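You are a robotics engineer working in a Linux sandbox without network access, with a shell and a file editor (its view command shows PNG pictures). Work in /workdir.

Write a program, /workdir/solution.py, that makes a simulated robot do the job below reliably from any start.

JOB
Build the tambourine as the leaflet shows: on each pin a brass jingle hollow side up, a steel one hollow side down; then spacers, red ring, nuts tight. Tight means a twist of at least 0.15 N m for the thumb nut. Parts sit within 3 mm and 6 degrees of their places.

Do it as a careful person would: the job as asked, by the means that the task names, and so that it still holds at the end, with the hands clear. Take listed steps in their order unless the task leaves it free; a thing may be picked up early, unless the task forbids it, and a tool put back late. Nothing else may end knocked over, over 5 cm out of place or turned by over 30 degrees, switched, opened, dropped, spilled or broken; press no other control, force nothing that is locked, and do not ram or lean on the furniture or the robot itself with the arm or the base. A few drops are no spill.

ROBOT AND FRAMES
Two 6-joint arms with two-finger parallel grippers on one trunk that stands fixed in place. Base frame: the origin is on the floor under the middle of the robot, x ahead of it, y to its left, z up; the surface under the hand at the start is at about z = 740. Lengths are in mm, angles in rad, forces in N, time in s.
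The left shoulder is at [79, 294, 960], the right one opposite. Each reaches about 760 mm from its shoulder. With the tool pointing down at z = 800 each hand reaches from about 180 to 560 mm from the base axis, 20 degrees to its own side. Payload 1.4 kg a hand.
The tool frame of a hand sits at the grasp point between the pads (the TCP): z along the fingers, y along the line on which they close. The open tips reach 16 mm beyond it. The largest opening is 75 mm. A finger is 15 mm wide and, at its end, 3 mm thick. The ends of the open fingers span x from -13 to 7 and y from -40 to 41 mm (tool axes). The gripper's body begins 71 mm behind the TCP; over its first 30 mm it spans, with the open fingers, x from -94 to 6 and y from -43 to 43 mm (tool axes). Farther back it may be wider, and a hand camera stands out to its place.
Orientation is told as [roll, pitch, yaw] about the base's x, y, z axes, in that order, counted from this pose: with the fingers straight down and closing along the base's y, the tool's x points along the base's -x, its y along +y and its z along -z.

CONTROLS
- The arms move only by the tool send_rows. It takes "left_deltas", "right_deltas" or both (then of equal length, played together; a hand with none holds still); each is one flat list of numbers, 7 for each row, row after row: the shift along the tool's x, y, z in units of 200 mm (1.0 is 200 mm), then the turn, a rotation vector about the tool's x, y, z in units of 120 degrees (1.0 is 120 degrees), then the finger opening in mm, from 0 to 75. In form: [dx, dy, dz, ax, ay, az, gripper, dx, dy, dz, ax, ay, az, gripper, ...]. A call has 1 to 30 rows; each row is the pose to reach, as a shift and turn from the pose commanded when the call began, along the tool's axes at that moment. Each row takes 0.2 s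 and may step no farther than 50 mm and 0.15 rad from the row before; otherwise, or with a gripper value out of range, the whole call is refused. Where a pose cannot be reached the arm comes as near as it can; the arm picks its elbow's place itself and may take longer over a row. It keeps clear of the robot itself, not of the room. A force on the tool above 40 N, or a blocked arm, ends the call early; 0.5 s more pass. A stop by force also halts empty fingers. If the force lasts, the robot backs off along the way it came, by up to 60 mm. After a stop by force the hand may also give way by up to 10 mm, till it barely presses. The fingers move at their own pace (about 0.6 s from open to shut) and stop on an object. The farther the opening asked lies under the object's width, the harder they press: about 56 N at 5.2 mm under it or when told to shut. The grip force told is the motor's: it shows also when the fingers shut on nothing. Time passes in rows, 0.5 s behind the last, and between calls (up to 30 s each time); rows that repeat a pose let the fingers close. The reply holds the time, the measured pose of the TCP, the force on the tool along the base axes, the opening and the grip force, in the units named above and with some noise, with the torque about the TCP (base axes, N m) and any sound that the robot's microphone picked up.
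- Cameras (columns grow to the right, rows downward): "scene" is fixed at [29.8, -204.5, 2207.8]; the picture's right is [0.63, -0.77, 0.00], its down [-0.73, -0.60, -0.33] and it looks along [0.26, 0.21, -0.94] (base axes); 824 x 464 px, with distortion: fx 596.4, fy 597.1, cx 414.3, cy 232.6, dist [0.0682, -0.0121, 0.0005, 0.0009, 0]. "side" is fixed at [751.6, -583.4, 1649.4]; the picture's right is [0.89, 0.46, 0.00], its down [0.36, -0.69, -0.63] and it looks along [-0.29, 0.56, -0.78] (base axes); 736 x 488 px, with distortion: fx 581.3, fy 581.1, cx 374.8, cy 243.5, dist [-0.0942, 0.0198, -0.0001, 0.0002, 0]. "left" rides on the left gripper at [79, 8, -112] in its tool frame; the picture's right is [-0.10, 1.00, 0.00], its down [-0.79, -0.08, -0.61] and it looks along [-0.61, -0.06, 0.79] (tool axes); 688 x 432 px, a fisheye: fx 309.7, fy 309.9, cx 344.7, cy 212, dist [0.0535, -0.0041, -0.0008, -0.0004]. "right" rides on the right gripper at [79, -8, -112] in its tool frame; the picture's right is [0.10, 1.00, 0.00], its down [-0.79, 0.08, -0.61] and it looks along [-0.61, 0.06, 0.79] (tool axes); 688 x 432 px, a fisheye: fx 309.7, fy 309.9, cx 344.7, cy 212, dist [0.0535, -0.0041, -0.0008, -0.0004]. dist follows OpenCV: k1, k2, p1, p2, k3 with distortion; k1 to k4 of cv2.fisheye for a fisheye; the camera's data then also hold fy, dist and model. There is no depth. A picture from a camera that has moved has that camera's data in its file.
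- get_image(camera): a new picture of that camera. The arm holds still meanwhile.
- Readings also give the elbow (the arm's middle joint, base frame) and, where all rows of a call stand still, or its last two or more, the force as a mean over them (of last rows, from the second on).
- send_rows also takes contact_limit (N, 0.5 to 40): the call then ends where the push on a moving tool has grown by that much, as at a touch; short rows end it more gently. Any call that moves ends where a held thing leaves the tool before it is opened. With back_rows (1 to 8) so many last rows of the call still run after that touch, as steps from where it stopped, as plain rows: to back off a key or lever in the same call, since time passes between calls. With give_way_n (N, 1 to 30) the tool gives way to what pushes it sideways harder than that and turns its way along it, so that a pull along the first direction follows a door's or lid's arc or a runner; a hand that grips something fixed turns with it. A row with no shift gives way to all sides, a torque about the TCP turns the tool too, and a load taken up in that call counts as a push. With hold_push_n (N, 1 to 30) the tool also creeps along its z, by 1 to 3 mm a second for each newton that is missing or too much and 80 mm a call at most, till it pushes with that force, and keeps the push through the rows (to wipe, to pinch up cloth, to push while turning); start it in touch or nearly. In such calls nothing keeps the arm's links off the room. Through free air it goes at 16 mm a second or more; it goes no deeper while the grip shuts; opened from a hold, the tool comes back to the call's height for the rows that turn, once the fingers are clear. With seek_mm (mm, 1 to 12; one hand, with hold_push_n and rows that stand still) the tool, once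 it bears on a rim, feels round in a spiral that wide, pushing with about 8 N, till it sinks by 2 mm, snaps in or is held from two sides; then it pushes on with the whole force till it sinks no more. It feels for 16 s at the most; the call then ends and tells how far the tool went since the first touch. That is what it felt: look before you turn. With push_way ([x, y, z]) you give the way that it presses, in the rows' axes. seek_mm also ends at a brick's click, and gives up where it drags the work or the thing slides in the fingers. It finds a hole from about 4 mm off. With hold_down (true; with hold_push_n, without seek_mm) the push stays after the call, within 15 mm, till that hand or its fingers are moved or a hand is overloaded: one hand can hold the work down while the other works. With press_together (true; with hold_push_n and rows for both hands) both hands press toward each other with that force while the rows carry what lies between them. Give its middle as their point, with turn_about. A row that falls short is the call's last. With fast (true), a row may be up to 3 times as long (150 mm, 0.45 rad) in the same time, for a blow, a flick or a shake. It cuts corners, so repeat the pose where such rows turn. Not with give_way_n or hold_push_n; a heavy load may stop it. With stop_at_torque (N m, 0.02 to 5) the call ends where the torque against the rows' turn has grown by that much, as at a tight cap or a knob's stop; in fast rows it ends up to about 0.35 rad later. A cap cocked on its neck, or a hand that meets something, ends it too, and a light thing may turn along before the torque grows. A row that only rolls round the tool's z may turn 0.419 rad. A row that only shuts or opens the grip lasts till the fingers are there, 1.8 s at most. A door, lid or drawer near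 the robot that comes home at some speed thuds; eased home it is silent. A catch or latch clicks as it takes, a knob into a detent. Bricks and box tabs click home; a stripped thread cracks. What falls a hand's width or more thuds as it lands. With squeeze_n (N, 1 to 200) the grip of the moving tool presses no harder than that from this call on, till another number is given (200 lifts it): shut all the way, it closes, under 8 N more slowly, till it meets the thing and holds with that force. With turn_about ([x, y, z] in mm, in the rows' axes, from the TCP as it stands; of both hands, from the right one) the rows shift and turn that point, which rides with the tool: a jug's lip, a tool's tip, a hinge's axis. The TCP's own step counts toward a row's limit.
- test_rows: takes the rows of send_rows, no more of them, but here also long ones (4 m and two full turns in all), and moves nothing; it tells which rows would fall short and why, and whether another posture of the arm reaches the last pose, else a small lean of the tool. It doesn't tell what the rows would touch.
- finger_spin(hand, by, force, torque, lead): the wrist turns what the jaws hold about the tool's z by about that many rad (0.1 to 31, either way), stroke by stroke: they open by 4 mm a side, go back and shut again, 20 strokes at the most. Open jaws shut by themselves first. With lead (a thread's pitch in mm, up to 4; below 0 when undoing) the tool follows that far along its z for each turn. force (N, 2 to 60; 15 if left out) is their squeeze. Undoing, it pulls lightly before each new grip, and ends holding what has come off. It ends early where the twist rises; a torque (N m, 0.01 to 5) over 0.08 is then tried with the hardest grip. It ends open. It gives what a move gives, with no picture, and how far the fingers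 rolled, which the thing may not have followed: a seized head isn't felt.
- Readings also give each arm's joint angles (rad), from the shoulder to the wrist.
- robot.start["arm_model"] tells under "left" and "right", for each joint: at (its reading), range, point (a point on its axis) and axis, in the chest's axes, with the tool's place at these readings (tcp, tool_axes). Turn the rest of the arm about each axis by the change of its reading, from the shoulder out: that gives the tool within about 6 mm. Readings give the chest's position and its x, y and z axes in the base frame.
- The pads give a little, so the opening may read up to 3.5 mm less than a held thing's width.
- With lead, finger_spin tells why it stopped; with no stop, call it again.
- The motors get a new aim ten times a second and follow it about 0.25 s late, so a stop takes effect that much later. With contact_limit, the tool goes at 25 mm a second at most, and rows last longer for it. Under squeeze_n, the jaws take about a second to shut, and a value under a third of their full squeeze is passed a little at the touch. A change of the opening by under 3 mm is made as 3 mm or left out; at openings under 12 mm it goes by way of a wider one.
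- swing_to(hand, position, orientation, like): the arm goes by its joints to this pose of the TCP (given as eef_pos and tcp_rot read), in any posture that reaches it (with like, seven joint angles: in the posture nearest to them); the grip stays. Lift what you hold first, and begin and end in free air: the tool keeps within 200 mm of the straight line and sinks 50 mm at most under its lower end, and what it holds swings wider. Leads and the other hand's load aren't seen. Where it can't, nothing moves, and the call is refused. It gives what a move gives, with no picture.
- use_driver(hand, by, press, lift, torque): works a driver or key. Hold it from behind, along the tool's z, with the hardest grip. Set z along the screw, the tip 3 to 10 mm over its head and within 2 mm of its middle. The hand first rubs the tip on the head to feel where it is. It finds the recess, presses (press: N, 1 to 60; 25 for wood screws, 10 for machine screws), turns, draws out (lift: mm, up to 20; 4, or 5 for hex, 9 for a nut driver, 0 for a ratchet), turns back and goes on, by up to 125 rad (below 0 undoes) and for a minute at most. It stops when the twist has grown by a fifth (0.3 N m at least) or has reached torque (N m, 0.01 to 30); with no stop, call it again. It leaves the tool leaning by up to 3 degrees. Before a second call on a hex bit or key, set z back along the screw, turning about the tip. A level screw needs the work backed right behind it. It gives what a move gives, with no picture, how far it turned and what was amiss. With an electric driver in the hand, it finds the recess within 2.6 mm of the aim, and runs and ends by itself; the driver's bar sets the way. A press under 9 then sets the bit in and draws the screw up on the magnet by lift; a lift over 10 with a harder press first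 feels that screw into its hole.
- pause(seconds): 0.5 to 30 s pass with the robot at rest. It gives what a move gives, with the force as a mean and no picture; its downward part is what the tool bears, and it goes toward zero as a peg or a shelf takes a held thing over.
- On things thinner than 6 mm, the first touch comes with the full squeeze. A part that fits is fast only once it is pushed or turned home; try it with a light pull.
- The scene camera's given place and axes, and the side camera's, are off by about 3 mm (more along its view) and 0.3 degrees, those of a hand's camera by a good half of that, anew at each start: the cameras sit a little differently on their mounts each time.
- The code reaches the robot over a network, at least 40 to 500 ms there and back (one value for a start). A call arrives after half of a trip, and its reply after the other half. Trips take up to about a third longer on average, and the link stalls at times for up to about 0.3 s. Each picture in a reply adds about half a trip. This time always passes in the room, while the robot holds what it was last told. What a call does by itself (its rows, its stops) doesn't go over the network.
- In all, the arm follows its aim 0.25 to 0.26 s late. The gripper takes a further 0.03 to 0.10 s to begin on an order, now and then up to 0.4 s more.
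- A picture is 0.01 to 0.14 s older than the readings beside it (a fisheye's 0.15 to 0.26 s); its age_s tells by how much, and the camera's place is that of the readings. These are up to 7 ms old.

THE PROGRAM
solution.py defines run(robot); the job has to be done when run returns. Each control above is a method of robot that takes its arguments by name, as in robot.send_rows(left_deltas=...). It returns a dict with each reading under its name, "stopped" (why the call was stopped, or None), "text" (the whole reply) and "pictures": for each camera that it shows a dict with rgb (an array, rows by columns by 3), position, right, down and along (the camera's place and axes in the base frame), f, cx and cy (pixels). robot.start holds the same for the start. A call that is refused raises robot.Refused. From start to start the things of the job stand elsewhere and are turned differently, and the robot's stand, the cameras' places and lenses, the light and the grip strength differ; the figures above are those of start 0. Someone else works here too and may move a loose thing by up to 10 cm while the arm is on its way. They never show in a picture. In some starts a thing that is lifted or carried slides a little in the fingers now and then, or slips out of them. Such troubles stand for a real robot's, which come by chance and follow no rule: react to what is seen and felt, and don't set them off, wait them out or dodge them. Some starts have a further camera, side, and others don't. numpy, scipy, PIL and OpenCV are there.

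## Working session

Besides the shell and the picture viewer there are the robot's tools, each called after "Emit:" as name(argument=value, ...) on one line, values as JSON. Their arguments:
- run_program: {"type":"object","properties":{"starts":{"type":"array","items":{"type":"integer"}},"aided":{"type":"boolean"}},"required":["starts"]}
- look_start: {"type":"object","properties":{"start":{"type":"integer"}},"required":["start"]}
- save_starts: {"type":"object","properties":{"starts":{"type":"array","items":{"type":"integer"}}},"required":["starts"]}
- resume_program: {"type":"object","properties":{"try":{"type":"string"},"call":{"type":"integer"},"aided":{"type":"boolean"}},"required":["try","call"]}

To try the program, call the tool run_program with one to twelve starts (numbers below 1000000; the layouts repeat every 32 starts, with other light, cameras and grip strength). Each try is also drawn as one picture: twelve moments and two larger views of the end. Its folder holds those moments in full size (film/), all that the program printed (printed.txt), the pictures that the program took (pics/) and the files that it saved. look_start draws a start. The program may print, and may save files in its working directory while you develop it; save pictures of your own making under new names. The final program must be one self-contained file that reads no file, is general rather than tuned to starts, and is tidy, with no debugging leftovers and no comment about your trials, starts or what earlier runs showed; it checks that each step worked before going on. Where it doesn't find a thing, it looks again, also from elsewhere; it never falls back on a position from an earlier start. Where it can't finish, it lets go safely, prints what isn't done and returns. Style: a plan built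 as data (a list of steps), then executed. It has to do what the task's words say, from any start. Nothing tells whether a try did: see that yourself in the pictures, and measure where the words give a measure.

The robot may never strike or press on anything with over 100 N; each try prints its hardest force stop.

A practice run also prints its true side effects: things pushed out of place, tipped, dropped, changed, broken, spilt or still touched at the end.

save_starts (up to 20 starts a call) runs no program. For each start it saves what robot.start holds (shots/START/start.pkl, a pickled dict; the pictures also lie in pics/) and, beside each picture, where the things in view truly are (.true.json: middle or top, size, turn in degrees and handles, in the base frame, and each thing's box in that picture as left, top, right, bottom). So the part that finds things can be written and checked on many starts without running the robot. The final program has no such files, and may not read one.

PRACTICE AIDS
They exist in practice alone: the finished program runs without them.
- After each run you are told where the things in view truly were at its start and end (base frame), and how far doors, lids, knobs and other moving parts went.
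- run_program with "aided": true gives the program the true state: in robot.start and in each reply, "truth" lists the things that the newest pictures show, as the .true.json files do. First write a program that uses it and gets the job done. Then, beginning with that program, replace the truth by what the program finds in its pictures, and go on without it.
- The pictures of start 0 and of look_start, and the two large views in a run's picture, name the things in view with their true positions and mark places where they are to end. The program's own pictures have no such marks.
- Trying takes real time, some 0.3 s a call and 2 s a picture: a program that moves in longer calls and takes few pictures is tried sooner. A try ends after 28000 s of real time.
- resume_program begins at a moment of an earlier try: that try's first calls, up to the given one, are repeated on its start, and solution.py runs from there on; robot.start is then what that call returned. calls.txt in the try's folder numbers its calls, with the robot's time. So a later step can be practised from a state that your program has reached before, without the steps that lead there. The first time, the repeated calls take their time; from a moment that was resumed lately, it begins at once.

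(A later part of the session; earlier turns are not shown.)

```bash
cd /workdir; cat src/40_arm.py
```

```text
# -------------------------------------------------------------------------------------------- arms

SHOULDER, WRIST, FINE = np.array([0, 1, 0, 0, 0, 0]), np.array([0, 0, 0, 0, 1, 1]), [1, 4, 5]
TRUNK = np.array([142, 426, 860])  # the corner of the beam that carries the shoulders
# A landmark's name, the joints' readings, the camera's place and axes as they were reckoned, and the pose seen.
Sighting = namedtuple("Sighting", "name q p R pose")


class Arm:
    """One arm. Poses are true ones: the joints' readings are put right by what the camera has shown."""

    FRICTION = np.array([0.009, 0.022, 0.013, 0.012, 0.013, 0.011])
    FLEX = np.array([0, 0.9, 1.8, 10.5, 8, 0]) / 1000
    ZERO_SPREAD = np.array([0.008, 0.008, 0.008, 0.07, 0.07, 0.07])
    RUN_UP = np.array([0.020, 0.050, 0.040, 0.040, 0.030, 0.030])
    STIFFNESS = np.array([80, 80, 80, 10, 10, 10]) * 1000.0  # N mm for each radian short of the aim

    def __init__(self, robot, side):
        start = robot.start
        self.robot, self.side = robot, side
        self.chain = Chain(start["arm_model"][side], np.array(start["chest position"]))
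        self.shoulder = self.chain.points[0]
        self.zero, self.flex, self.offset = -self.FLEX * self.chain.load(self.chain.rest), self.FLEX, np.zeros(3)
        self.take(start)
        self.aim, self.grip, self.adrift = self.q.copy(), 75.0, True
        view, (p, R) = View(start["pictures"][side]), self.chain.pose(self.q)
        self.told_mount = self.mount = R.T @ (view.p - p), R.T @ view.R
        self.lags, self.sightings, self.wall = [], [], NEAREST_WALL
        self.held, self.midlines = None, []  # what the hand holds, and how far aside its camera has shown such parts
        self.rises = []  # how much higher its camera has shown parts than the fingertips' touch suggested
        self.goal, self.shunned = None, []  # the last pose that it went for, and those at which it had no luck
        self.lens = view
        view.p, view.R = self.mount
        for body in gripper_bodies(45):
            view.cover(view.free, body, 5)

    def take(self, reply):
        """Note a reply's readings. The tool's place is read more finely than the joints, and refines them."""
        q = np.array(reply[self.side + "_joint angles"])[Chain.USED]
        p, _, rates = self.chain.jacobian(q)
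        rates = rates[:3]
        self.q = q + rates.T @ np.linalg.solve(rates @ rates.T + 1e3 * np.eye(3), reply[self.side + "_eef_pos"] - p)
        self.opening = reply[self.side + "_opening"]
        self.force, self.torque = (np.array(reply[self.side + key]) for key in ("_force", "_torque"))
        CLOCK[0] = reply["clock"]  # DEV
        return reply

    def true(self, q):
        """The joints' true angles at these readings: their zeros are off, and they bend under the arm's weight."""
        return q + self.zero + self.flex * self.chain.load(q)

    def pose(self, q=None):
        p, R = self.chain.pose(self.true(self.q if q is None else q))
        return p + self.offset, R

    def skeleton(self, q):
        """The tool's true position and axes, and the joints' true places."""
        p, R, joints, _ = self.chain.frames(self.true(q))
        return p + self.offset, R, joints + self.offset

    def rates(self, q, local=np.zeros(3)):
        """How far a point of the tool moves for each radian of each joint."""
        return self.chain.jacobian(self.true(q), local)[2][:3]

    def point(self, local, q=None):
        p, R = self.pose(q)
        return p + local @ R.T

    def arc(self, q, by, local=np.zeros(3)):
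        """Joint angles at which the shoulder alone has raised a point of the tool by so much."""
        return q + SHOULDER * by / self.rates(q, local)[2, 1]

    def facing(self, heading):
        """An easy posture with the arm pointing this way and the fingers down."""
        more = wrap(heading - bearing(self.chain.points[3] - self.shoulder)) * self.chain.axes[0, 2]
        return np.array([self.chain.rest[0] + more, 0.4, 1.65, 1.09, np.pi / 2, 0])

    def joints_for(self, p, R, near=None, margin=0.03):
        """Readings at which the tool truly has this pose, or None if it is out of reach."""
        near = self.facing(bearing(p - self.shoulder)) if near is None else near
        true, miss = self.chain.solve(p - self.offset, R, self.true(near), -0.2)
        q = 2 * true - self.true(true)
        q += true - self.true(q)
        inside = (q > self.chain.range[:, 0] + margin).all() and (q < self.chain.range[:, 1] - margin).all()
        return q if miss < 0.5 and inside else None

    def at_ease(self, p, R, margin, outward=22.0):
        """Readings for a pose from which the hand can also go straight up and a little outward, or None."""
        q = self.joints_for(p, R, margin=margin)
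        beyond = p + 25 * UP + outward * ray(bearing(p - self.shoulder))
        return q if q is not None and self.joints_for(beyond, R, q) is not None else None

    def lag(self, q, way):
        """How far each joint stays behind its aim after turning this way; with no way, its sag."""
        sides = []
        for sign in (1, -1):
            total, weight = 0.03 * sign * self.FRICTION, np.full(6, 0.03)
            for age, (where, ways, lag) in enumerate(self.lags[::-1]):
                share = (ways == sign) * 0.95 ** age * (np.exp(-norm(where[1:5] - q[1:5]) / 0.12) + 0.02)
                total, weight = total + share * lag, weight + share
            sides.append(total / weight)
        return np.where(way > 0, sides[0], np.where(way < 0, sides[1], (sides[0] + sides[1]) / 2))

    def play(self, aims, grip=None, **options):
        """Send joint aims as rows. Steps too long for one row are split."""
        self.grip = self.grip if grip is None else float(np.clip(grip, 0, 75))
        low, high = self.chain.range.T
        rows, last = [], self.aim
        for aim in np.clip(aims, low + 0.003, high - 0.003):
            (p0, R0), (p1, R1) = self.chain.pose(last), self.chain.pose(aim)
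            parts = int(max(norm(p1 - p0) / 46, norm(turn_of(R0.T @ R1)) / 0.143) / (2.8 if "fast" in options else 1)) + 1
            rows += [last + (aim - last) * k / parts for k in range(1, parts + 1)]
            last = aim
        while rows:
            count = len(rows) if len(rows) <= 30 else min(30, len(rows) - 16)
            (p0, R0), deltas = self.chain.pose(self.aim), []
            for aim in rows[:count]:
                p, R = self.chain.pose(aim)
                deltas += [*(R0.T @ (p - p0) / 200), *(turn_of(R0.T @ R) / np.radians(120)), self.grip]
            reply = self.take(self.robot.send_rows(**{self.side + "_deltas": [float(d) for d in deltas]}, **options))
            self.aim, rows = aim, rows[count:]
            if reply["stopped"] or "out of reach" in reply["text"]:
                self.aim, self.adrift = self.q.copy(), True
                say("ADRIFT", self.side, reply["stopped"], repr(reply["text"][-300:]))  # DEV
                if "left the tool" in (reply["stopped"] or ""):
                    self.held = None
                if reply["stopped"] and "torque grew" not in reply["stopped"]:
                    raise Trouble(f"the {self.side} hand stopped: {reply['stopped']}")
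                break
        return reply

    def anchor(self):
        """In free air, make the commanded pose known again after a call that left it unknown."""
        if self.adrift:
            self.aim = self.q.copy()
            p, R = self.chain.pose(self.aim)
            with contextlib.suppress(self.robot.Refused):
                self.take(self.robot.swing_to(
                    hand=self.side, position=p.tolist(), like=np.insert(self.aim, 2, 0).tolist(),
                    orientation=Rotation.from_matrix(R @ FINGERS_DOWN).as_euler("xyz").tolist()))
                self.adrift = False

    def follow(self, path, grip=None, settle=4, press=0.0, **options):
        """Run along joint waypoints, leading each joint by its friction and by what it takes to press down (N).

        After `settle` more rows the leads are eased off.
        """
        path = np.array([self.q, *path])
        steps, goal = np.diff(path, axis=0), path[-1]
        forth, back, sag = (self.lag(goal, np.full(6, way)) for way in (1, -1, 0))
        way, aims = np.zeros(6), []
        for index, step in enumerate(steps):
            ahead = path[min(index + 3, len(steps))] - path[index]
            way = np.where((np.abs(ahead) > 0.002) & (ahead * step > 0), np.sign(step), way)
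            aims.append(path[index + 1] + np.where(way > 0, forth, np.where(way < 0, back, sag))
                        - press * self.rates(path[index + 1])[2] / self.STIFFNESS)
        self.way, self.lead = way, aims[-1]
        return self.play(aims + ([aims[-1]] * settle + [goal + sag] if settle else []), grip, **options)

    def line(self, p, R, step, start=None):
        """Joint waypoints along the straight line to a pose."""
        q = self.q if start is None else start
        p0, R0 = self.pose(q)
        swing = turn_of(R0.T @ R)
        count = int(max(norm(p - p0) / step, norm(swing) / 0.12)) + 1
        path = []
        for k in range(1, count + 1):
            q = self.joints_for(p0 + (p - p0) * k / count, R0 @ turn(swing * k / count), q, 0)
            if q is None:
                raise Trouble(f"the {self.side} hand cannot reach {np.round(p)}")
            path.append(q)
        return path

    def upward(self, q, by, step=35.0):
        """Joint waypoints straight up; where the arm is at its stretch, the shoulder alone lifts the hand."""
        count, path = int(by / step) + 1, []
        for _ in range(count):
            p, R = self.pose(q)
            straight = self.joints_for(p + by / count * UP, R, q)
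            if straight is None or norm(straight - q) > 0.4:
                straight = self.arc(q, by / count)
            q = straight
            path.append(q)
        return path

    def move(self, p, R, step=35.0, **options):
        """Go straight to a pose."""
        return self.follow(self.line(p, R, step), **options)

    def rise(self, by, step=35.0, **options):
        return self.follow(self.upward(self.q, by, step), **{"settle": 0, **options})

    def circle(self, centre, by, shift, step=0.13):
        """Joint waypoints that turn the hand clockwise about an upright axis while that shifts, as far as they can."""
        (p, R), count, path = self.pose(), int(abs(by) / step) + 1, [self.q]
        for k in range(1, count + 1):
            swing = turn(-by * k / count * UP)
            q = self.joints_for(centre + swing @ (p - centre) + shift * k / count, swing @ R, path[-1], 0.05)
            if q is None:
                break
            path.append(q)
        return path[1:]

    def route(self, goal):
        """Joint waypoints that rise clear of the parts, cross over and come down on the goal."""
        if self.adrift:
            if self.pose()[0][2] < CROSSING - 30:
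                self.rise(CROSSING - 20 - self.pose()[0][2])
            self.anchor()
        (p0, R0), (p1, R1) = self.pose(), self.pose(goal)
        if gap(p0, p1) < 30 and norm(turn_of(R0.T @ R1)) < 0.3 and p0[2] > p1[2] - 10:
            return [self.q + (goal - self.q) * k / 2 for k in (1, 2)]
        up = self.upward(self.q, CROSSING - p0[2], 40) if p0[2] < CROSSING - 10 else [self.q]
        down = self.upward(goal, CROSSING - p1[2], 30)[::-1] if p1[2] < CROSSING - 10 else []
        start, end = up[-1], (down + [goal])[0]
        count = int(max(norm(p1 - p0) / 40, np.abs(end - start).max() / 0.125)) + 1
        across = [start + (end - start) * k / count for k in range(1, count)]
        heights = np.linspace(self.pose(start)[0][2], self.pose(end)[0][2], count + 1)[1:]
        across = [self.arc(q, z - self.pose(q)[0][2]) for q, z in zip(across, heights)]
        return up + across + down + [goal]

    def reach(self, p, R):
        self.goal, goal = (p, R), self.joints_for(p, R)
        if goal is None:
            raise Trouble(f"the {self.side} hand cannot reach {np.round(p)}")
        return goal

    def travel(self, p, R, **options):
        """Go to a pose over the top of everything."""
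        return self.follow(self.route(self.reach(p, R)), **options)

    def approach(self, p, R, drop=25.0, learn=True, **options):
        """Come down on a pose slowly, every joint after a run-up of its own, so that its lag is known."""
        goal = self.reach(p, R)
        rates = self.rates(goal)
        back = self.upward(goal, drop)[-1] - goal
        signs = np.where(np.abs(back) > self.RUN_UP / 2, np.sign(back), 0)
        ways = [np.where(signs, signs, way) for way in itertools.product((1, -1), repeat=6)]
        back = min((way * np.clip(np.abs(back), self.RUN_UP, 1.5 * self.RUN_UP) for way in ways),
                   key=lambda back: norm(rates @ back - drop * UP))
        reply = self.follow(self.route(goal + back) + [goal + back * k / 7 for k in range(7, -1, -1)], **options)
        say("  approach", self.side, (self.q - goal) * 1000, self.pose()[0] - p)  # DEV
        miss = self.pose()[0] - p
        if len(self.lags) > 3 and not self.adrift and (miss[2] > 9 or norm(miss[:2]) > 14):
            raise Trouble(f"the {self.side} hand is held up on its way to {np.round(p)}")
        if learn and not self.adrift and (miss[2] < 6 or len(self.lags) < 4):
            self.lags = self.lags[-40:] + [(goal, self.way, self.lead - self.q)]
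        return reply

    def swing_onto(self, local, target, joints=FINE):
        """Joint angles that bring points of the tool nearest to their targets by these joints alone."""
        q, points = self.q.copy(), np.atleast_2d(local)
        weight = np.tile([1, 1, 0.3], len(points))
        for _ in range(4):
            rates = np.vstack([self.rates(q, point)[:, joints] for point in points])
            q[joints] += np.linalg.lstsq(rates * weight[:, None], (target - self.point(local, q)).ravel() * weight,
                                         rcond=None)[0]
        return q

    def shift(self, change, rows=1, hold=4, relax=True):
        """Turn some joints by so much and leave the others at rest in the middle of their friction."""
        rest = self.q + self.lag(self.q, 0 * change)
        rest = np.clip(self.aim, rest - 0.4 * self.FRICTION, rest + 0.4 * self.FRICTION)
        led = np.where(change, self.q + self.lag(self.q, np.sign(change)), rest)
        aims = [led + change * k / rows for k in range(1, rows + 1)] + [led + change] * hold
        return self.play(aims + [np.where(change, self.q + change + self.lag(self.q, 0 * change), rest)] * relax)

    def line_up(self, local, target):
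        """Turn the wrist till the shoulder's arc leads points of the tool through their targets."""
        for slack in (0.3, 0.45, 0.6, 0.8):
            change = (self.swing_onto(local, target) - self.q) * WRIST
            rates = np.array([self.rates(self.q, point) for point in np.atleast_2d(local)])
            misses = rates @ change
            if norm(misses - rates[..., 1] * misses[:, 2].mean() / rates[:, 2, 1].mean(), axis=1).max() < slack:
                break
            change *= np.abs(change) * norm(rates, axis=1).max(0) > 0.2
            before = self.q  # DEV
            self.shift(change)
            say("      nudge", change[4:] * 1000, (self.q - before) * 1000)  # DEV

    def dip(self, local, height, relax=False, step=6.0):
        """Bring a point of the tool to this height by the shoulder alone; what stops it is pressed lightly."""
        by = height - self.point(local)[2]
        return self.shift(self.arc(self.q, by, local) - self.q, int(abs(by) / step) + 1, 2, relax)

    def set_grip(self, opening, rows=5, **options):
        return self.play([self.aim] * rows, opening, **options)

    def look(self):
        """A picture from the hand, with the camera's true place and the gripper blanked out."""
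        reply = self.robot.get_image(camera=self.side)
        view = View(reply["pictures"][self.side])
        view.truth, view.told = reply.get("truth"), (view.p, view.R)  # DEV
        view.q = self.q
        view.tool = p, R = self.pose()
        view.p, view.R = p + R @ self.mount[0], R @ self.mount[1]
        for body in gripper_bodies(self.opening):
            view.cover(view.free, body @ R.T + p, 5)
        return view

    def would_see(self, points, p, R):
        """Which of the points the camera shows past the gripper with the tool at this pose."""
        return sample(self.lens.free, self.lens.pixels((points - p) @ R)[None])[0] > 0.5

    def crowding(self, q, opening, obstacles):
        """How deep (mm) the hand would come into the room's bounds or into upright cylinders (x, y, radius, top)."""
        p, R, joints = self.skeleton(q)
        half, wide = opening / 2, max(opening / 2 + 25, 45)
        side = [(7, half, 17), (-5, half + 3, 17), (7, half + 7, 0), (-20, half + 7, 0), (7, half + 14, -25),
                (-41, half + 14, -25), (8, wide, -63), (-94, wide, -63), (93, 22, -103)]
        body = np.vstack([side, np.multiply(side, [1, -1, 1])]) @ R.T + p
        points = np.vstack([body, joints[5], p + R @ self.mount[0], joints[3] + [45, 45, 0], joints[4] + [35, 35, 0]])
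        x, y, z = points.T
        from_trunk = norm(np.clip(np.abs(points[:20]) - TRUNK, 0, None), axis=1)
        depth = [TABLE + 5 - z[[8, 17]], TABLE - 2 - z, 2 * (np.r_[([30] * 8 + [18]) * 2, 88, 56] - from_trunk),
                 2 * (y - self.wall + 18), 0.2 * (x - 725 - 0.5 * (z - TABLE))]
        for ox, oy, radius, top in obstacles:
            depth.append(np.minimum(radius + 7 - np.hypot(x - ox, y - oy), top + 5 - z))
        return sum(max(0.0, part.max()) for part in depth)

    def shuns(self, p, R):
        """A cost for poses like those at which the hand has had no luck."""
        return sum(15 * max(0.0, 1 - norm(turn_of(R.T @ axes)) / 0.7)
                   for place, axes in self.shunned if gap(p, place) < 50)

    def calibrate(self, landmarks):
        """Fit the arm's zeros, bending and place and the camera's mount to the sightings of flat-lying rings.

        landmarks maps a name to (Pose, spread of its place in mm). However far the wrist's zeros are off, the
        fingertips are read about right in an easy posture. Gives the refined poses and each sighting's misfit.
        """
        names = [name for name in landmarks if any(name == sighting.name for sighting in self.sightings)]
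        slack = np.diag([0.0015, 0.0015, 0.004, 0.8, 0.8, 0.4]) ** 2
        whiten = [np.linalg.cholesky(np.linalg.inv(np.linalg.inv(pose.weight + 1e-4 * np.eye(6)) + slack)).T
                  for *_, pose in self.sightings]
        easy = self.facing(-0.2 * np.sign(self.shoulder[1]))
        easy_load, *loads = (self.chain.load(q) for q in [easy] + [sighting.q for sighting in self.sightings])
        spread = np.r_[self.ZERO_SPREAD, 0.35 * self.FLEX, [1.6] * 3, [0.003] * 3, 5, 5, 4,
                       np.ravel([[landmarks[name][1]] * 2 + [0.1] for name in names])]

        def unpack(x):
            v = x * spread
            flex = self.FLEX + v[6:12]
            zero = v[:6] - 0.5 * flex * easy_load
            offset = v[18:21] + self.chain.pose(easy)[0] - self.chain.pose(easy + zero + flex * easy_load)[0]
            mount = self.told_mount[0] + v[12:15], turn(v[15:18]) @ self.told_mount[1]
            places = {n: Pose(landmarks[n][0].t + [*m[:2], 0], turn(m[2] * UP) @ landmarks[n][0].R)
                      for n, m in zip(names, v[21:].reshape(-1, 3))}
            return zero, flex, offset, mount, places

        def misses(x):
            zero, flex, offset, mount, places = unpack(x)
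            out = []
            for (name, q, eye, axes, pose), white, load in zip(self.sightings, whiten, loads):
                p, R = self.chain.pose(q + zero + flex * load)
                into = axes @ (R @ mount[1]).T
                t = eye + into @ (places[name].t - p - offset - R @ mount[0])
                out.append(white @ np.r_[turn_of(into @ places[name].R @ pose.R.T), t - pose.t])
            return np.reshape(out, (-1, 6))

        x, weights = np.zeros(len(spread)), 1.0
        for _ in range(2):
            x = least_squares(lambda x: np.r_[x, (weights * misses(x)).ravel()], x, max_nfev=6).x
            weights = (1 + (misses(x) / 2.5) ** 2) ** -0.5
        self.zero, self.flex, self.offset, self.mount, places = unpack(x)
        return places, norm(misses(x), axis=1)
```

```bash
cd /workdir; cat src/50_bench.py
```

```text
# ------------------------------------------------------------------ knowing where everything lies

SURE = {"pin ring": 0.45, "red ring": 0.4, "brass jingle": 0.4, "steel jingle": 0.55, "spacer": 0.55, "nut": 0.62}
ROUGH = [0.06, 0.06, 0.06, 20, 20, 20]


def level(pose):
    """The pose of a ring laid flat on the table."""
    return Pose(at_height(pose.t, TABLE), turn(pose.yaw * UP))


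def turned_like(pose, yaw, period):
    """The pose turned about its axis by whole periods to come nearest to this yaw."""
    pose.R = pose.R @ turn((yaw + wrap(pose.yaw - yaw, period) - pose.yaw) * UP)
    return pose


def support(pose, votes):
    """The weight of the votes (yaw, weight) that have a ring's studs or wide holes where this pose has them."""
    return sum(weight for yaw, weight in votes if abs(wrap(yaw - pose.yaw, 3 * POST_STEP)) < POST_STEP / 2)


def voted(pose, votes):
    return max((Pose(pose.t, pose.R @ turn(k * POST_STEP * UP)) for k in (0, 1, -1)),
               key=lambda trial: support(trial, votes))


def bare_mat(view):
    """Where on a grid over the top the picture shows bare mat from well above, and the grid's points."""
    mat, free, points = plan_view(view, view.colours["mat"], np.array([400, 200]), TABLE + 2, 680, 4.0)
    return (mat * free > 0.4) & (norm(points - view.p, axis=2) < 1.8 * (view.p[2] - TABLE)), points


class Bench:
    """The two arms and what their cameras and the fixed ones know of the work top."""

    def __init__(self, robot):
        self.robot = robot
        self.left, self.right = self.arms = Arm(robot, "left"), Arm(robot, "right")
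        self.cameras = [name for name in ("scene", "side") if name in robot.start["pictures"]]
        self.loose = {kind: [] for kind in LOOKS}
        self.mirages = {kind: [] for kind in LOOKS}  # where a thing seemed to lie, but a closer look found none
        self.astray = Counter()  # parts that have been taken from where they were kept, and are not placed yet
        self.lost_at = MIDDLE  # where the hand was when a part last went astray
        self.bosses = []  # those on the board from which the jingle has been taken
        self.views, self.landmarks = [], {}
        self.ring, self.ring_lost, self.capped = None, False, False
        self.fitted = [[] for _ in range(9)]

    def park(self, arm):
        side = np.sign(arm.shoulder[1])
        place = np.array([210, 420 * side, 960])
        if norm(arm.pose()[0] - place) > 40:
            arm.travel(place, attitude(0.5 * side, 0), settle=0)

    def make_room_for(self, arm):
        self.park(self.left if arm is self.right else self.right)

    def note(self, view, centre=MIDDLE, reach=750.0, kinds=LOOKS):
        """Add the loose things that a picture shows to those known, but for kinds of which one may have fallen."""
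        for kind in (kind for kind in kinds if not self.astray[kind]):
            for place, _ in spot(view, kind, centre, reach, SURE[kind]):
                built_in = self.ring and "ring" not in kind and abs(gap(place, self.ring.t) - BOLT_CIRCLE) < 18
                if not built_in:
                    self.forget(kind, place)
                    self.loose[kind].append(place)
        self.views = self.views[-5:] + [view]
        mat, points = bare_mat(view)
        self.left.wall = points[0, mat.sum(0) > 25, 1].max(initial=self.left.wall)

    def forget(self, kind, place):
        apart = 150 if "ring" in kind else 30
        self.loose[kind] = [known for known in self.loose[kind] if gap(known, place) > apart]

    def overview(self):
        """Look over the whole top with the fixed cameras, the arms out of their way."""
        for arm in self.arms:
            self.park(arm)
        self.loose, self.views = {kind: self.loose[kind] if self.astray[kind] else [] for kind in LOOKS}, []
        for camera in self.cameras[::-1]:
            reply = self.robot.get_image(camera=camera)
            view = View(reply["pictures"][camera])
            for arm in self.arms:
                p, R, joints = arm.skeleton(arm.q)
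                hand = p - 90 * R[:, 2]
                for a, b, size in ((*joints[1:3], 45), (*joints[2:4], 45), (joints[3], hand, 70),
                                   (hand, p, 55), (hand, hand - 70 * R[:, 0], 70), (hand, p + R @ arm.mount[0], 35)):
                    corners = size * np.array(list(itertools.product((1, -1), repeat=3)))
                    view.cover(view.free, np.vstack([a + corners, b + corners]), 1)
            self.note(view)
        say("overview", {k: np.round(v)[:, :2].tolist() for k, v in self.loose.items() if v})  # DEV

    def look_down(self, arm, place, height=930.0):
        """A picture of a place from high up, from as near as the hand can come."""
        way = place - arm.shoulder
        self.make_room_for(arm)
        for radius in np.arange(min(norm(way[:2]) + 10, 560), 150, -30):
            for lean in (0, 0.2, 0.4):
                p, R = at_height(arm.shoulder + radius * ray(bearing(way)), height), attitude(bearing(way), lean)
                q = arm.joints_for(p, R, margin=0.08)
                if q is not None and arm.crowding(q, 75, []) < 3:
                    arm.travel(p, R)
                    return arm.look()
        raise Trouble(f"the {arm.side} hand cannot look at {np.round(place)}")

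    def sweep(self, arm, enough):
        """Search the arm's side of the top with its own camera till enough is found."""
        side = np.sign(arm.shoulder[1])
        for x, y in ((300, 300), (330, 80), (310, 520), (520, 450), (560, 250), (500, 50)):
            if enough():
                return
            place = np.array([x, y * side, TABLE])
            self.note(self.look_down(arm, place), place, 260.0)

    def find(self, arm, kind):
        """The nearest loose thing of a kind; if none is known it is looked for."""
        def likely():
            return [place for place in self.loose[kind] if all(gap(place, one) > 25 for one in self.mirages[kind])]

        if not likely():
            self.overview()
            self.sweep(arm, likely)
        if not self.loose[kind]:
            raise Trouble(f"no loose {kind} is to be seen")
        return min(likely() or self.loose[kind], key=lambda place: gap(place, arm.shoulder))

    def obstacles(self, around, skip=None, floor=TABLE):
        """Upright cylinders (x, y, radius, top) for what rises above the floor near a place, but the thing at `skip`."""
        def other(place, apart):
            return skip is None or gap(place, skip) > apart

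        def wall(centre, top):
            return [(point, 12, top) for point in centre + BOLT_CIRCLE * ray(np.arange(28) * np.pi / 14)]

        found = [(place, radius, top) for place in self.bosses + self.loose["brass jingle"] + self.loose["steel jingle"]
                 for radius, top in ((38, BOARD), (18, BOSS), (2, PEG))]
        for kind, part in PARTS.items():
            found += [(place, part.radius, BOARD * ("jingle" in kind) + part.stored + part.half)
                      for place in self.loose[kind]]
        for place in self.loose["red ring"]:
            found += wall(place, RED_HEIGHT) if other(place, 30) else []
        if self.ring and other(self.ring.t, 5):
            found += wall(self.ring.t, RED_SEAT + RED_HEIGHT if self.capped else BLACK_HEIGHT)
            for index, kinds in enumerate(self.fitted):
                post = self.ring.post(index, 0)
                found.append((post, 5, STUD_TOP if index in STUDS else PIN_TOP))
                found += [(post, PARTS[kind].radius, PARTS[kind].seat + PARTS[kind].half) for kind in kinds]
        return [(*place[:2], radius, TABLE + top) for place, radius, top in found
                if gap(place, around) < 200 and TABLE + top > floor + 1 and other(place, 12)]

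    def room(self, ignore=()):
        """Grid points of the top and the width of bare mat round each; the discs in `ignore` count as bare."""
        bare = 0
        for view in self.views:
            mat, points = bare_mat(view)
            bare = bare | mat
        bare = cv2.medianBlur(bare.astype(np.uint8), 3)
        for x, y, radius, _ in self.obstacles(np.array([350, 150])) + self.obstacles(np.array([350, 400])):
            bare[np.hypot(points[..., 0] - x, points[..., 1] - y) < radius] = 0
        for place, radius in ignore:
            bare[norm(points[..., :2] - place[:2], axis=2) < radius] = 1
        return points, 4 * cv2.distanceTransform(bare, cv2.DIST_L2, 5)

    def ring_model(self):
        """Outline, colour test and marks by which the tambourine shows at this stage."""
        bare = 23.0 if any(self.fitted[index] for index in PINS) else 14.0
        posts = [index for index in (STUDS if self.capped else range(9)) if "nut" not in self.fitted[index]]
        hidden = [(BOLT_CIRCLE * ray(index * POST_STEP) + (PARTS[kind].seat + PARTS[kind].half) * UP,
                   PARTS[kind].radius + 3) for index in range(9) for kind in self.fitted[index]]
        if self.capped:
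            top = RED_SEAT + RED_HEIGHT
            return (ring_outline(RED_SEAT, top, RED_BEVEL, [disc for disc in hidden if disc[0][2] > top]), red_edge,
                    lambda view, pose: post_marks(view, pose, posts) + hole_marks(view, pose, PINS, top))
        return ring_outline(hidden=hidden), black_edge, lambda view, pose: post_marks(view, pose, posts, bare)

    def seated_marks(self, view, weight):
        """The middles of the topmost parts on the posts, as marks for the fit."""
        marks = []
        for index, kinds in enumerate(self.fitted):
            for kind in kinds[-1:]:
                seat = BOLT_CIRCLE * ray(index * POST_STEP) + PARTS[kind].seat * UP
                seen = see_part(view, kind, Pose(self.ring.place(seat)), [0.01, 0.01, 0.01, 3, 3, 0.5], (6, 4, 3, 2))
                if seen.share > 0.6 and seen.count > 20:
                    marks.append(([seat] * 2, [view.pixels(seen.t)] * 2, np.eye(2), [weight] * 2))
        return marks

    @staticmethod
    def turn_to_pins(view, pose):
        return turn_to_holes(view, pose, RED_SEAT + RED_HEIGHT, PINS)

    def see_ring(self, view, covered=False):
        """The tambourine's pose in a hand's picture, or None unless it shows about where it was."""
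        outline, test, marks = self.ring_model()
        fixed = [] if self.capped else self.seated_marks(view, 2.0 if covered else 1.2)
        spread = np.array([0.003, 0.003, 0.03, 5, 5, 3.5 if covered or self.capped else 2.2])
        start = adjust(view, *join(*fixed), self.ring, self.ring, spread, 1.5)[0] if len(fixed) > 1 else None
        if self.capped:
            start = self.turn_to_pins(view, fit(view, outline, test, self.ring, spread, (20, 12, 6, 3)))
        pose = fit(view, outline, test, start if self.capped else self.ring, spread,
                   (6 if start else 9, 5, 3, 2, 2), start, marks, fixed)
        found = len(marks(view, pose)) + len(fixed)
        say("    ring", round(pose.share, 2), pose.count, found, pose.t - self.ring.t, turn_of(pose.R @ self.ring.R.T) * 57.3)  # DEV
        if pose.share + 0.03 * found < 0.58 or pose.count + 5 * len(fixed) < (20 if found else 45):
            return None
        self.ring = level(pose)
        return pose

    def lose_ring(self):
        self.ring_lost = True
        raise Trouble("the tambourine is not where it was")

    def sight(self, view, kind, near, spread):
        """A ring's pose in a hand's picture, wherever it lies near a place, and how sure its turn is."""
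        built, nuts = kind == "pin ring", [index for index in STUDS if "nut" in self.fitted[index]]
        outline, test, marks = self.ring_model() if built else (RED_OUTLINE, red_edge, hole_marks)
        for place, _ in spot(view, "red ring" if built and self.capped else kind, near, 140.0, 0.12)[:2]:
            pose = fit(view, ring_outline() if built and not self.capped else outline, test, Pose(place), spread,
                       (22, 14, 8, 4, 3))
            if built and nuts:
                pose, sure = turn_to_nuts(view, pose, nuts, self.ring.yaw)
                pose = self.turn_to_pins(view, pose)
            elif built:
                pose, sure = turn_to_posts(view, pose, STUDS if self.capped else range(9),
                                           23.0 if any(self.fitted) else 14.0)
                pose, sure = turned_like(pose, self.ring.yaw if self.ring else 0, 3 * POST_STEP), sure / 14
            else:
                pose, sure = turn_to_wide_holes(view, pose)
            pose = fit(view, outline, test, pose, spread, (3, 2, 2), extra=marks)
            say("  sight", kind, round(pose.share, 2), pose.count, round(sure, 1), pose.t, turn_of(pose.R)[:2] * 57.3, round(np.degrees(pose.yaw), 1))  # DEV
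            if pose.share > 0.55 and pose.count > 45:
                return pose, sure
        return None, 0.0

    def viewpoints(self, arm, centre):
        """Varied poses from which the hand's camera sees much of a ring."""
        rim = centre + BOLT_CIRCLE * ray(np.arange(18) * np.pi / 9)
        facing, poses = bearing(centre - arm.shoulder), []
        for turned, lean, height in ((0, 0, 880), (1.1, 0, 825), (-1.1, 0, 825), (0, 0.55, 830), (0.6, 0.3, 860),
                                     (-0.6, 0.3, 860), (0, 0, 820)):
            options = []
            for back, more in itertools.product(range(-60, 300, 30), (0, 0.2, 0.4)):
                R = attitude(facing + turned, lean + more)
                p = at_height(centre - back * ray(facing) + 30 * ray(facing + turned), height)
                q = arm.joints_for(p, R, margin=0.12)
                if q is not None and arm.crowding(q, 75, []) < 3:
                    options.append((arm.would_see(rim, p, R).sum() - gap(p, centre) / 40 - 5 * more, back, more, p, R))
            if options and max(options)[0] > 4:
                poses.append(max(options)[3:])
        return poses

    def sightings(self, arm, kind, place):
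        """Look at a ring from one side after another; gives each picture, the pose in it, and how sure its turn is."""
        self.make_room_for(arm)
        for p, R in self.viewpoints(arm, place):
            if arm.joints_for(p, R) is not None:
                arm.approach(p, R, grip=75)
                view = arm.look()
                seen, sure = self.sight(view, kind, place, ROUGH)
                if sure > 0.6:
                    yield view, seen, sure

    def study(self, arm, count, spread):
        """Look at the pin ring from several sides, which gives both its pose and the arm's true geometry."""
        place = self.ring.t if self.ring else self.find(arm, "pin ring")
        name, pose, votes = len(self.landmarks), None, []
        for view, seen, sure in self.sightings(arm, "pin ring", place):
            self.landmarks.setdefault(name, (Pose(place, level(seen).R), spread))
            votes.append((seen.yaw, sure))
            seen = turned_like(seen, self.landmarks[name][0].yaw, POST_STEP)
            arm.sightings.append(Sighting(name, view.q, view.p, view.R, seen))
            places, misfits = arm.calibrate(self.landmarks)
            pose = places[name]
            say("   misfits", misfits, pose.t - place)  # DEV
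            if misfits.max() > 16 or gap(pose.t, place) > 10 + 3 * spread:
                del arm.sightings[-len(votes):]
                arm.calibrate(self.landmarks)
                votes = []
                break
            if len(votes) == count:
                break
        if len(votes) < 2:
            self.loose["pin ring"] = []
            raise Trouble("the pin ring is not where it was seen")
        say("studied", arm.side, pose.t, np.degrees(pose.yaw), arm.zero * 1000, arm.offset)  # DEV
        return voted(pose, votes)

    def locate(self, arm, kind, place):
        """A ring's pose from the hand's pictures, as many as it takes to be sure of its turn."""
        votes = []
        for _, seen, sure in self.sightings(arm, kind, place):
            votes.append((seen.yaw, sure))
            pose = voted(level(seen), votes)
            if support(pose, votes) > 1.2 + 0.5 * sum(sure for _, sure in votes):
                break
        if not votes:
            self.loose[kind] = []
            raise Trouble(f"the {kind} is not where it was seen")
        return pose
```

```bash
cd /workdir; head -330 src/60_job.py
```

```text
# ------------------------------------------------------------------------------- handling small parts

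TIPS = np.array([[7.0, 0.0, 16.0], [-5.0, 0.0, 16.0]])  # the corners of the fingertips
PAD = np.array([-1.0, 0.0, 10.0])  # about where the fingers hold things
LEANS = np.arange(0, 0.99, 0.06)
LEAST_LEAN, MOST_LEAN = -0.6, 0.84  # between these the hand stays well clear of the mat that its fingertips touch
THREADING_LEAN = {"brass jingle": 0.61, "steel jingle": 0.61, "spacer": 0.31, "nut": 0.01}  # the most that will do
TURNS, CROSSWISE = np.arange(-1.8, 1.81, 0.2), np.array([-1.6, -1.4, -1.2, 1.2, 1.4, 1.6])
WIDE = 9, 7, 5, 3, 2, 2
PECKS = ((0, 0), (0, 0), (-2.2, 0), (2.2, 0), (-1.1, 1.9), (1.1, -1.9), (1.1, 1.9), (-1.1, -1.9), (0, 0), (-4.2, 0),
         (4.2, 0))
# How a small part lies: its pose, how far below its origin the fingertips are to reach, whether they meet the
# ground there, and whether it is still where it was kept.
Lying = namedtuple("Lying", "kind pose depth grounded kept")


def standing(kind, place):
    """A part as it is kept: a jingle on its board, anything else on the mat."""
    depth = PARTS[kind].stored
    return Lying(kind, Pose(at_height(place, TABLE + BOARD * ("jingle" in kind) + depth)), depth, True, True)


def moved(lying, origin):
    return lying._replace(pose=Pose(origin, lying.pose.R))


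def low_tip(R):
    """The lower corner of the fingertips."""
    return TIPS[(TIPS @ R[2]).argmin()]


def grip_point(up, depth):
    """The middle of the line on which the fingers meet a wall, their tips so deep below it; up: in the tool's axes."""
    x = np.linspace(-9, 7, 33)
    z = ((TIPS @ up).min() + depth - up[0] * x) / up[2]
    on = z < TIPS[0, 2]
    return np.array([x[on].mean(), 0, z[on].mean()])


def upright(pose):
    return pose.R[2, 2] > 0.5


def footing(pose):
    """The axes in which a grip on a part is planned: its own, turned up, or upright ones if it lies on its side."""
    axis = pose.R[:, 2]
    return tilted(np.sign(axis[2]) * axis) if abs(axis[2]) > 0.5 else np.eye(3)


def hand_at(lying, R):
    """The tool's place for taking a part."""
    return lying.pose.t - R @ grip_point(footing(lying.pose)[:, 2] @ R, lying.depth)


def way_down(kind, axis):
    """For a part held with this axis (in the tool's axes): the lean that puts it down most nearly upright, the
    quarter turns that it then lacks, and the angle through which it has to settle by itself.
    """
    for quarters in (0, 1, -1, 2):
        lean = wrap(np.arctan2(-axis[0], -axis[2]) - quarters * np.pi / 2, np.pi if kind == "spacer" else 2 * np.pi)
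        if LEAST_LEAN - 0.3 < lean < MOST_LEAN + 0.3:
            break
    allowed = np.clip(lean, LEAST_LEAN, MOST_LEAN)
    return allowed, quarters, abs(lean - allowed)


def jaws_for(kind):
    return 2 * PARTS[kind].radius + 20


def lean_of(R):
    return np.arccos(np.clip(abs(R[2, 2]), 0, 1))


def carried(frame, pose):
    """The base frame's pose of what has this pose in the frame (position, axes)."""
    return Pose(frame[0] + frame[1] @ pose.t, frame[1] @ pose.R, pose.share, pose.count)


def within(frame, pose):
    """A pose told in the frame (position, axes)."""
    return carried((-frame[1].T @ frame[0], frame[1].T), pose)


def see_lying(view, lying, slack, trust):
    """The pose of a part that lies about so, give or take the slack; trust: in the height that its size suggests."""
    kind, (origin, axes) = lying.kind, (lying.pose.t, lying.pose.R)
    sight, best = (origin - view.p) / norm(origin - view.p), Pose(origin, axes)
    for deeper in (0, 1.5, -1.5):
        start = Pose(origin + deeper * slack * sight, axes)
        trial = see_part(view, kind, start, [0.01 if lying.grounded else 0.04] * 2 + [0.05] + [slack] * 3, WIDE)
        if trial.share > best.share + 0.05 and abs((trial.t - origin) @ sight) < 5 + slack:
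            best = trial
        if best.share > 0.85:
            break
    if best.share < 0.6 and not lying.kept:
        eye = eye_marks(view, lying.pose, *EYES[kind], reach=7.0)
        if eye:
            best = adjust(view, *join(*eye), lying.pose, lying.pose, np.array([1e-4] * 3 + [7, 7, 0.01]), 3.0)[0]
            best.share = 0.6
    say("   lying", round(best.share, 2), best.count, best.t - origin)  # DEV
    best.t = on_sight_line(view, best.t, origin[2] + trust * (best.t[2] - origin[2]))
    return best


def see_in_hand(view, kind, held, midline_known):
    """The pose in the tool's frame of a part that was held so; it may have slid or turned between the fingers.

    One picture tells little of the part's distance, so it is free to shift one way only: across the line
    of sight, or down where it has slid.
    """
    down, view, steel = -view.tool[1][2], view.told_in(view.tool), kind == "steel jingle"
    trust = 0.9 if steel else 0.4  # in the hole rather than the outline: steel mirrors what is near
    aside = 0.002 if steel and midline_known else 0.4

    def seen_from(start, way, spread, tilting):
        frame = np.zeros(3), turn([0, -np.arctan2(way[2], way[0]), 0])
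        seen, start = view.told_in(frame), within(frame, start)
        pose = see_part(seen, kind, start, [tilting, tilting, 0.02, spread, aside, 0.05], (4, 3, 2, 2))
        eye = eye_marks(seen, pose, *EYES[kind])
        if eye:
            spread = np.array([1e-4, 1e-4, 1e-4, 3, 7 * aside, 0.01])
            centred = adjust(seen, *join(*eye), pose, pose, spread, 3.0)[0]
            if norm(centred.t - pose.t) < 2 * trust:
                pose.t, pose.share = pose.t + trust * (centred.t - pose.t), pose.share + 0.4
        return carried(frame, pose)

    across = np.cross([0, 1, 0], held.t - view.p)
    best = first = seen_from(held, across, 0.7, 0.002 if steel else 0.02)
    if first.share < 0.7:
        for slide, tilt in itertools.product((0, 2.5, -2.5, 5, -5, 8), (0, -0.15, 0.15, -0.35, 0.35)):
            trial = seen_from(Pose(held.t + slide * down, turn([0, tilt, 0]) @ held.R), down, 1.5, 0.04)
            trial.share -= 0.3 * abs(tilt)
            best = trial if trial.share > max(best.share, first.share + 0.25) else best
    return best


class Handwork(Bench):
    """Taking, putting down and threading jingles, spacers and nuts."""

    def __init__(self, robot):
        super().__init__(robot)
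        # How much farther from the camera than was reckoned the parts in each hand have been.
        self.depth_errors = {(arm.side, kind): [0.0] for arm in self.arms for kind in PARTS}
        self.depth_error = 0.0
        self.second_try = False  # whether a step that goes wrong may go on with what the hand holds

    def grasp_attitude(self, arm, lying, lean, opening, turns=TURNS):
        """The cost of the best attitude with this lean for taking or putting down a part, and that attitude."""
        origin = lying.pose.t
        around = self.obstacles(origin, origin, origin[2] - lying.depth)
        facing, options = bearing(origin - arm.shoulder), [(np.inf, 9, None)]
        for turned in turns:
            R = footing(lying.pose) @ attitude(facing + turned, lean)
            p, axis = hand_at(lying, R), lying.pose.R[:, 2] @ R
            q = arm.at_ease(p, R, 0.12) if abs(axis[1]) < 0.15 else None
            if q is not None and q[2] > 1.0 - abs(lean):  # a stretched elbow lands badly; leaning spares it
                crowding, (_, quarters, settling) = arm.crowding(q, opening, around), way_down(lying.kind, axis)
                if crowding < (12 if lying.kept else 25):
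                    options.append((crowding + abs(turned) + arm.shuns(p, R) + 30 * abs(axis[1])
                                    + 50 * (abs(quarters) + settling), turned, R))
        return min(options)[::2]

    def post_attitude(self, arm, kind, index, lean, worst=8.0):
        """The best attitude with this lean for putting a part on a post, or None."""
        part = PARTS[kind]
        origin = self.ring.post(index, part.tip - part.mouth)
        rim = self.ring.t + BOLT_CIRCLE * ray(np.arange(36) * np.pi / 18) + BLACK_HEIGHT * UP
        worth = np.exp(-norm(rim - origin, axis=1) / 120)
        around = self.obstacles(origin, origin, origin[2] - part.stored - part.sink - 3)
        facing, options = bearing(origin - arm.shoulder), []
        for turned in np.arange(-1.8, 1.81, 0.15):
            R = attitude(facing + turned, lean)
            p = origin - R @ grip_point(R[2], part.stored)
            q = arm.at_ease(p - 7 * UP, R, 1.6 / worst)
            if q is not None:
                roll = norm(np.linalg.pinv(arm.rates(q, PAD)[:, FINE])[2, :2])
                cost = (arm.crowding(q, 2 * part.radius + 10, around) + 60 * roll
                        - 0.5 * worth @ arm.would_see(rim, p + 20 * UP, R) - 3 * turned * (kind == "nut"))
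                options += [(cost + 0.5 * arm.shuns(p, R), turned, R)] if roll < 0.05 and cost < worst else []
        return min(options)[2] if options else None

    def easiest_grasp(self, arm, lying, index=None):
        """The cost of the easiest attitude for taking a part, and that attitude; with an index, for that post."""
        best = np.inf, None
        if index is None:
            leans = LEANS if upright(lying.pose) else [*LEANS[::2], LEAST_LEAN + 0.1, LEAST_LEAN]
        else:
            leans = LEANS[LEANS < THREADING_LEAN[lying.kind]] if upright(lying.pose) else []
        for lean in leans:
            if 25 * abs(lean) < best[0]:
                cost, R = self.grasp_attitude(arm, lying, lean, jaws_for(lying.kind))
                if cost + 25 * abs(lean) < best[0] and (
                        index is None or self.post_attitude(arm, lying.kind, index, lean) is not None):
                    best = cost + 25 * abs(lean), R
        return best

    def close_in(self, arm, lying, index):
        """Look at a kept part from just above it. Gives how it lies, and the attitude for taking it."""
        kind = lying.kind
        for _ in range(4):
            place, R = lying.pose.t, self.easiest_grasp(arm, lying, index)[1]
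            if R is None:
                raise Trouble(f"the {kind} at {np.round(place)} is out of reach")
            if not lying.kept:
                return lying, R
            arm.follow(arm.route(arm.upward(arm.reach(hand_at(lying, R), R), 35)[-1]), grip=75)
            view = arm.look()
            starts = [place] + [spotted for spotted, _ in spot(view, kind, place, 24.0, 0.15)[:1]]
            seen = max((see_lying(view, standing(kind, start), 7.0, 0.5) for start in starts),
                       key=lambda pose: pose.share)
            t = truth_of(view, kind, place)  # DEV
            say("  fetch", arm.side, kind, np.round(place[:2]), "lean", round(lean_of(R), 2), round(seen.share, 2), seen.count, seen.t - place, t and seen.t - t["centre"])  # DEV
            self.forget(kind, place)
            if seen.share > 0.45:
                self.loose[kind].append(at_height(seen.t, TABLE))
                return moved(lying, seen.t), R
            self.note(view, place, 130.0, [kind])
            near = [known for known in self.loose[kind] if gap(known, place) < (24 if "jingle" in kind else 130)]
            if not near:
                break
            lying = standing(kind, min(near, key=lambda known: gap(known, place)))
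        self.mirages[kind].append(place)
        raise Trouble(f"the {kind} is not where it was seen")

    def straddle(self, arm, lying, R):
        """Bring the open fingers down on both sides of a part, a little short of their depth. Gives how it lies."""
        misses = []
        for slack in (2.0, 2.3, 2.6, 2.9, 3.2, 3.5):
            goal = hand_at(lying, R) - 0.7 * sum(misses) / (len(misses) + 1)
            above = arm.pose(arm.arc(arm.reach(goal, R), 4))
            arm.approach(*above, grip=jaws_for(lying.kind))
            misses.append(arm.pose()[0] - above[0])
            seen = see_lying(arm.look(), lying, 4.0, 0.3 if lying.grounded else 0.6)
            if seen.share < 0.35:
                self.mirages[lying.kind].append(lying.pose.t)
                raise Trouble(f"the {lying.kind} does not show between the fingers")
            lying = lying._replace(pose=Pose(seen.t, lying.pose.R if lying.grounded else tilted(seen.R[:, 2])))
            goal = hand_at(lying, R)
            landing = arm.pose(arm.arc(arm.q, goal[2] - arm.pose()[0][2]))[0]
            say("  around", landing - goal)  # DEV
            if gap(landing, goal) < 1.2 * slack:
                return lying
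        raise Trouble(f"the fingers do not come to rest round the {lying.kind}")

    def touch_down(self, arm, lying):
        """Lower the fingertips to the ground, which tells how high the part lies. Gives its pose in the hand."""
        tip, ground = low_tip(arm.pose()[1]), lying.pose.t[2] - lying.depth
        arm.set_grip(2 * PARTS[lying.kind].radius + 6, 2)
        for beyond in (8, 14) if lying.grounded else (1,):
            arm.dip(tip, ground - beyond, relax=True, step=2.5)
            if arm.point(tip)[2] > ground - beyond + 3.5:
                break
        higher = arm.point(tip)[2] - ground
        say("  touch %.1f" % higher, arm.force)  # DEV
        if higher > 6:
            raise Trouble(f"the fingers are held up beside the {lying.kind}")
        view = arm.look()
        if not lying.grounded:
            return within(view.tool, see_lying(view, lying, 3.0, 0.6))
        felt = moved(lying, lying.pose.t + higher * UP)
        seen = see_lying(view, felt, 3.0, 1.0)
        arm.rises += [seen.t[2] - felt.pose.t[2]] * bool(seen.share > 0.75)
        seen.t = on_sight_line(view, seen.t, felt.pose.t[2] + 0.8 * sum(arm.rises) / (len(arm.rises) + 0.5))
        return within(view.tool, seen)

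    def fetch(self, arm, lying, index=None):
        """Pick up a part; with an index, in such a way that it can go on that post."""
        kind = lying.kind
        self.make_room_for(arm)
        lying, R = self.close_in(arm, lying, index)
        lying = self.straddle(arm, lying, R)
        held = self.touch_down(arm, lying)
        arm.set_grip(0, squeeze_n=40)
        say("  closed", arm.opening, held.t)  # DEV
        if abs(arm.opening - 2 * PARTS[kind].radius + 1) > 3:
            arm.set_grip(jaws_for(kind))
            raise Trouble(f"the fingers missed the {kind}")
        arm.held = kind, Pose([held.t[0], np.median(arm.midlines or [0]), held.t[2]], held.R)
        self.depth_error, self.second_try = np.mean(self.depth_errors[arm.side, kind]), index is not None
        if lying.kept:
            self.forget(kind, lying.pose.t)
            self.bosses += [at_height(lying.pose.t, TABLE)] * ("jingle" in kind)
        self.astray[kind] = max(self.astray[kind] + lying.kept, 1)
        arm.rise(16, 6)

    def let_go(self, arm, by=12.0):
        """Open the fingers a little and draw the hand away upward."""
        arm.shift(np.zeros(6), hold=0)
        arm.set_grip(arm.opening + by, 4)
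        arm.held = None
        arm.rise(30, 10)

    def free_places(self, arm, keep_off, lean):
        """Bare places where the hand may put down its part so that it is easy to take again, the best first."""
        taker, (points, room) = arm if "jingle" in arm.held[0] else self.left, self.room()

        def beyond(centre, reach):
            return norm(points[..., :2] - centre[:2], axis=2) - reach

        faults = [55 - room, 300 - points[..., 0], np.abs(points[..., 1]) - 520, beyond(taker.shoulder, 440) / 4,
                  beyond(arm.shoulder, 440 + 240 * max(lean, 0))] + [-beyond(centre, 165) for centre in keep_off]
        cost = beyond(arm.pose()[0], 0) + 20 * np.clip(faults, 0, None).sum(0)
        for _ in range(25):
            place = at_height(points[np.unravel_index(cost.argmin(), cost.shape)], TABLE)
            cost[norm(points[..., :2] - place[:2], axis=2) < 45] = np.inf
            yield place

    def put_down(self, arm, keep_off=()):
        """Put the small part that the hand holds on the mat, as nearly upright as can be. Gives how it lies."""
        kind, held = arm.held
        part, (lean, quarters, _) = PARTS[kind], way_down(kind, held.R[:, 2])
        up = attitude(0, lean)[2]
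        rise = up @ held.R[:, 2]
        depth = max(part.radius * np.sqrt(1 - min(rise ** 2, 1)) + max(part.fallen * rise, -part.half * rise),
                    ((held.t - TIPS) @ up).max())
        for place in self.free_places(arm, keep_off, lean):
            R = self.grasp_attitude(arm, Lying(kind, Pose(place + depth * UP), depth, True, True), lean,
                                    2 * part.radius + 12, CROSSWISE if quarters else TURNS)[1]
            if R is not None:
                break
        else:
            raise Trouble(f"there is no place to put the {kind} down")
        say("  put", kind, place, "lean %.2f" % lean, quarters, "depth %.1f" % depth, "heading %.2f" % (bearing(-R[:, 0]) - bearing(place - arm.shoulder)))  # DEV
        self.make_room_for(arm)
        arm.approach(place + (depth + 5) * UP - R @ held.t, R)
        arm.dip(held.t, TABLE + depth - 4, step=2.5)
        if "jingle" in kind and abs(quarters) == 1:
```

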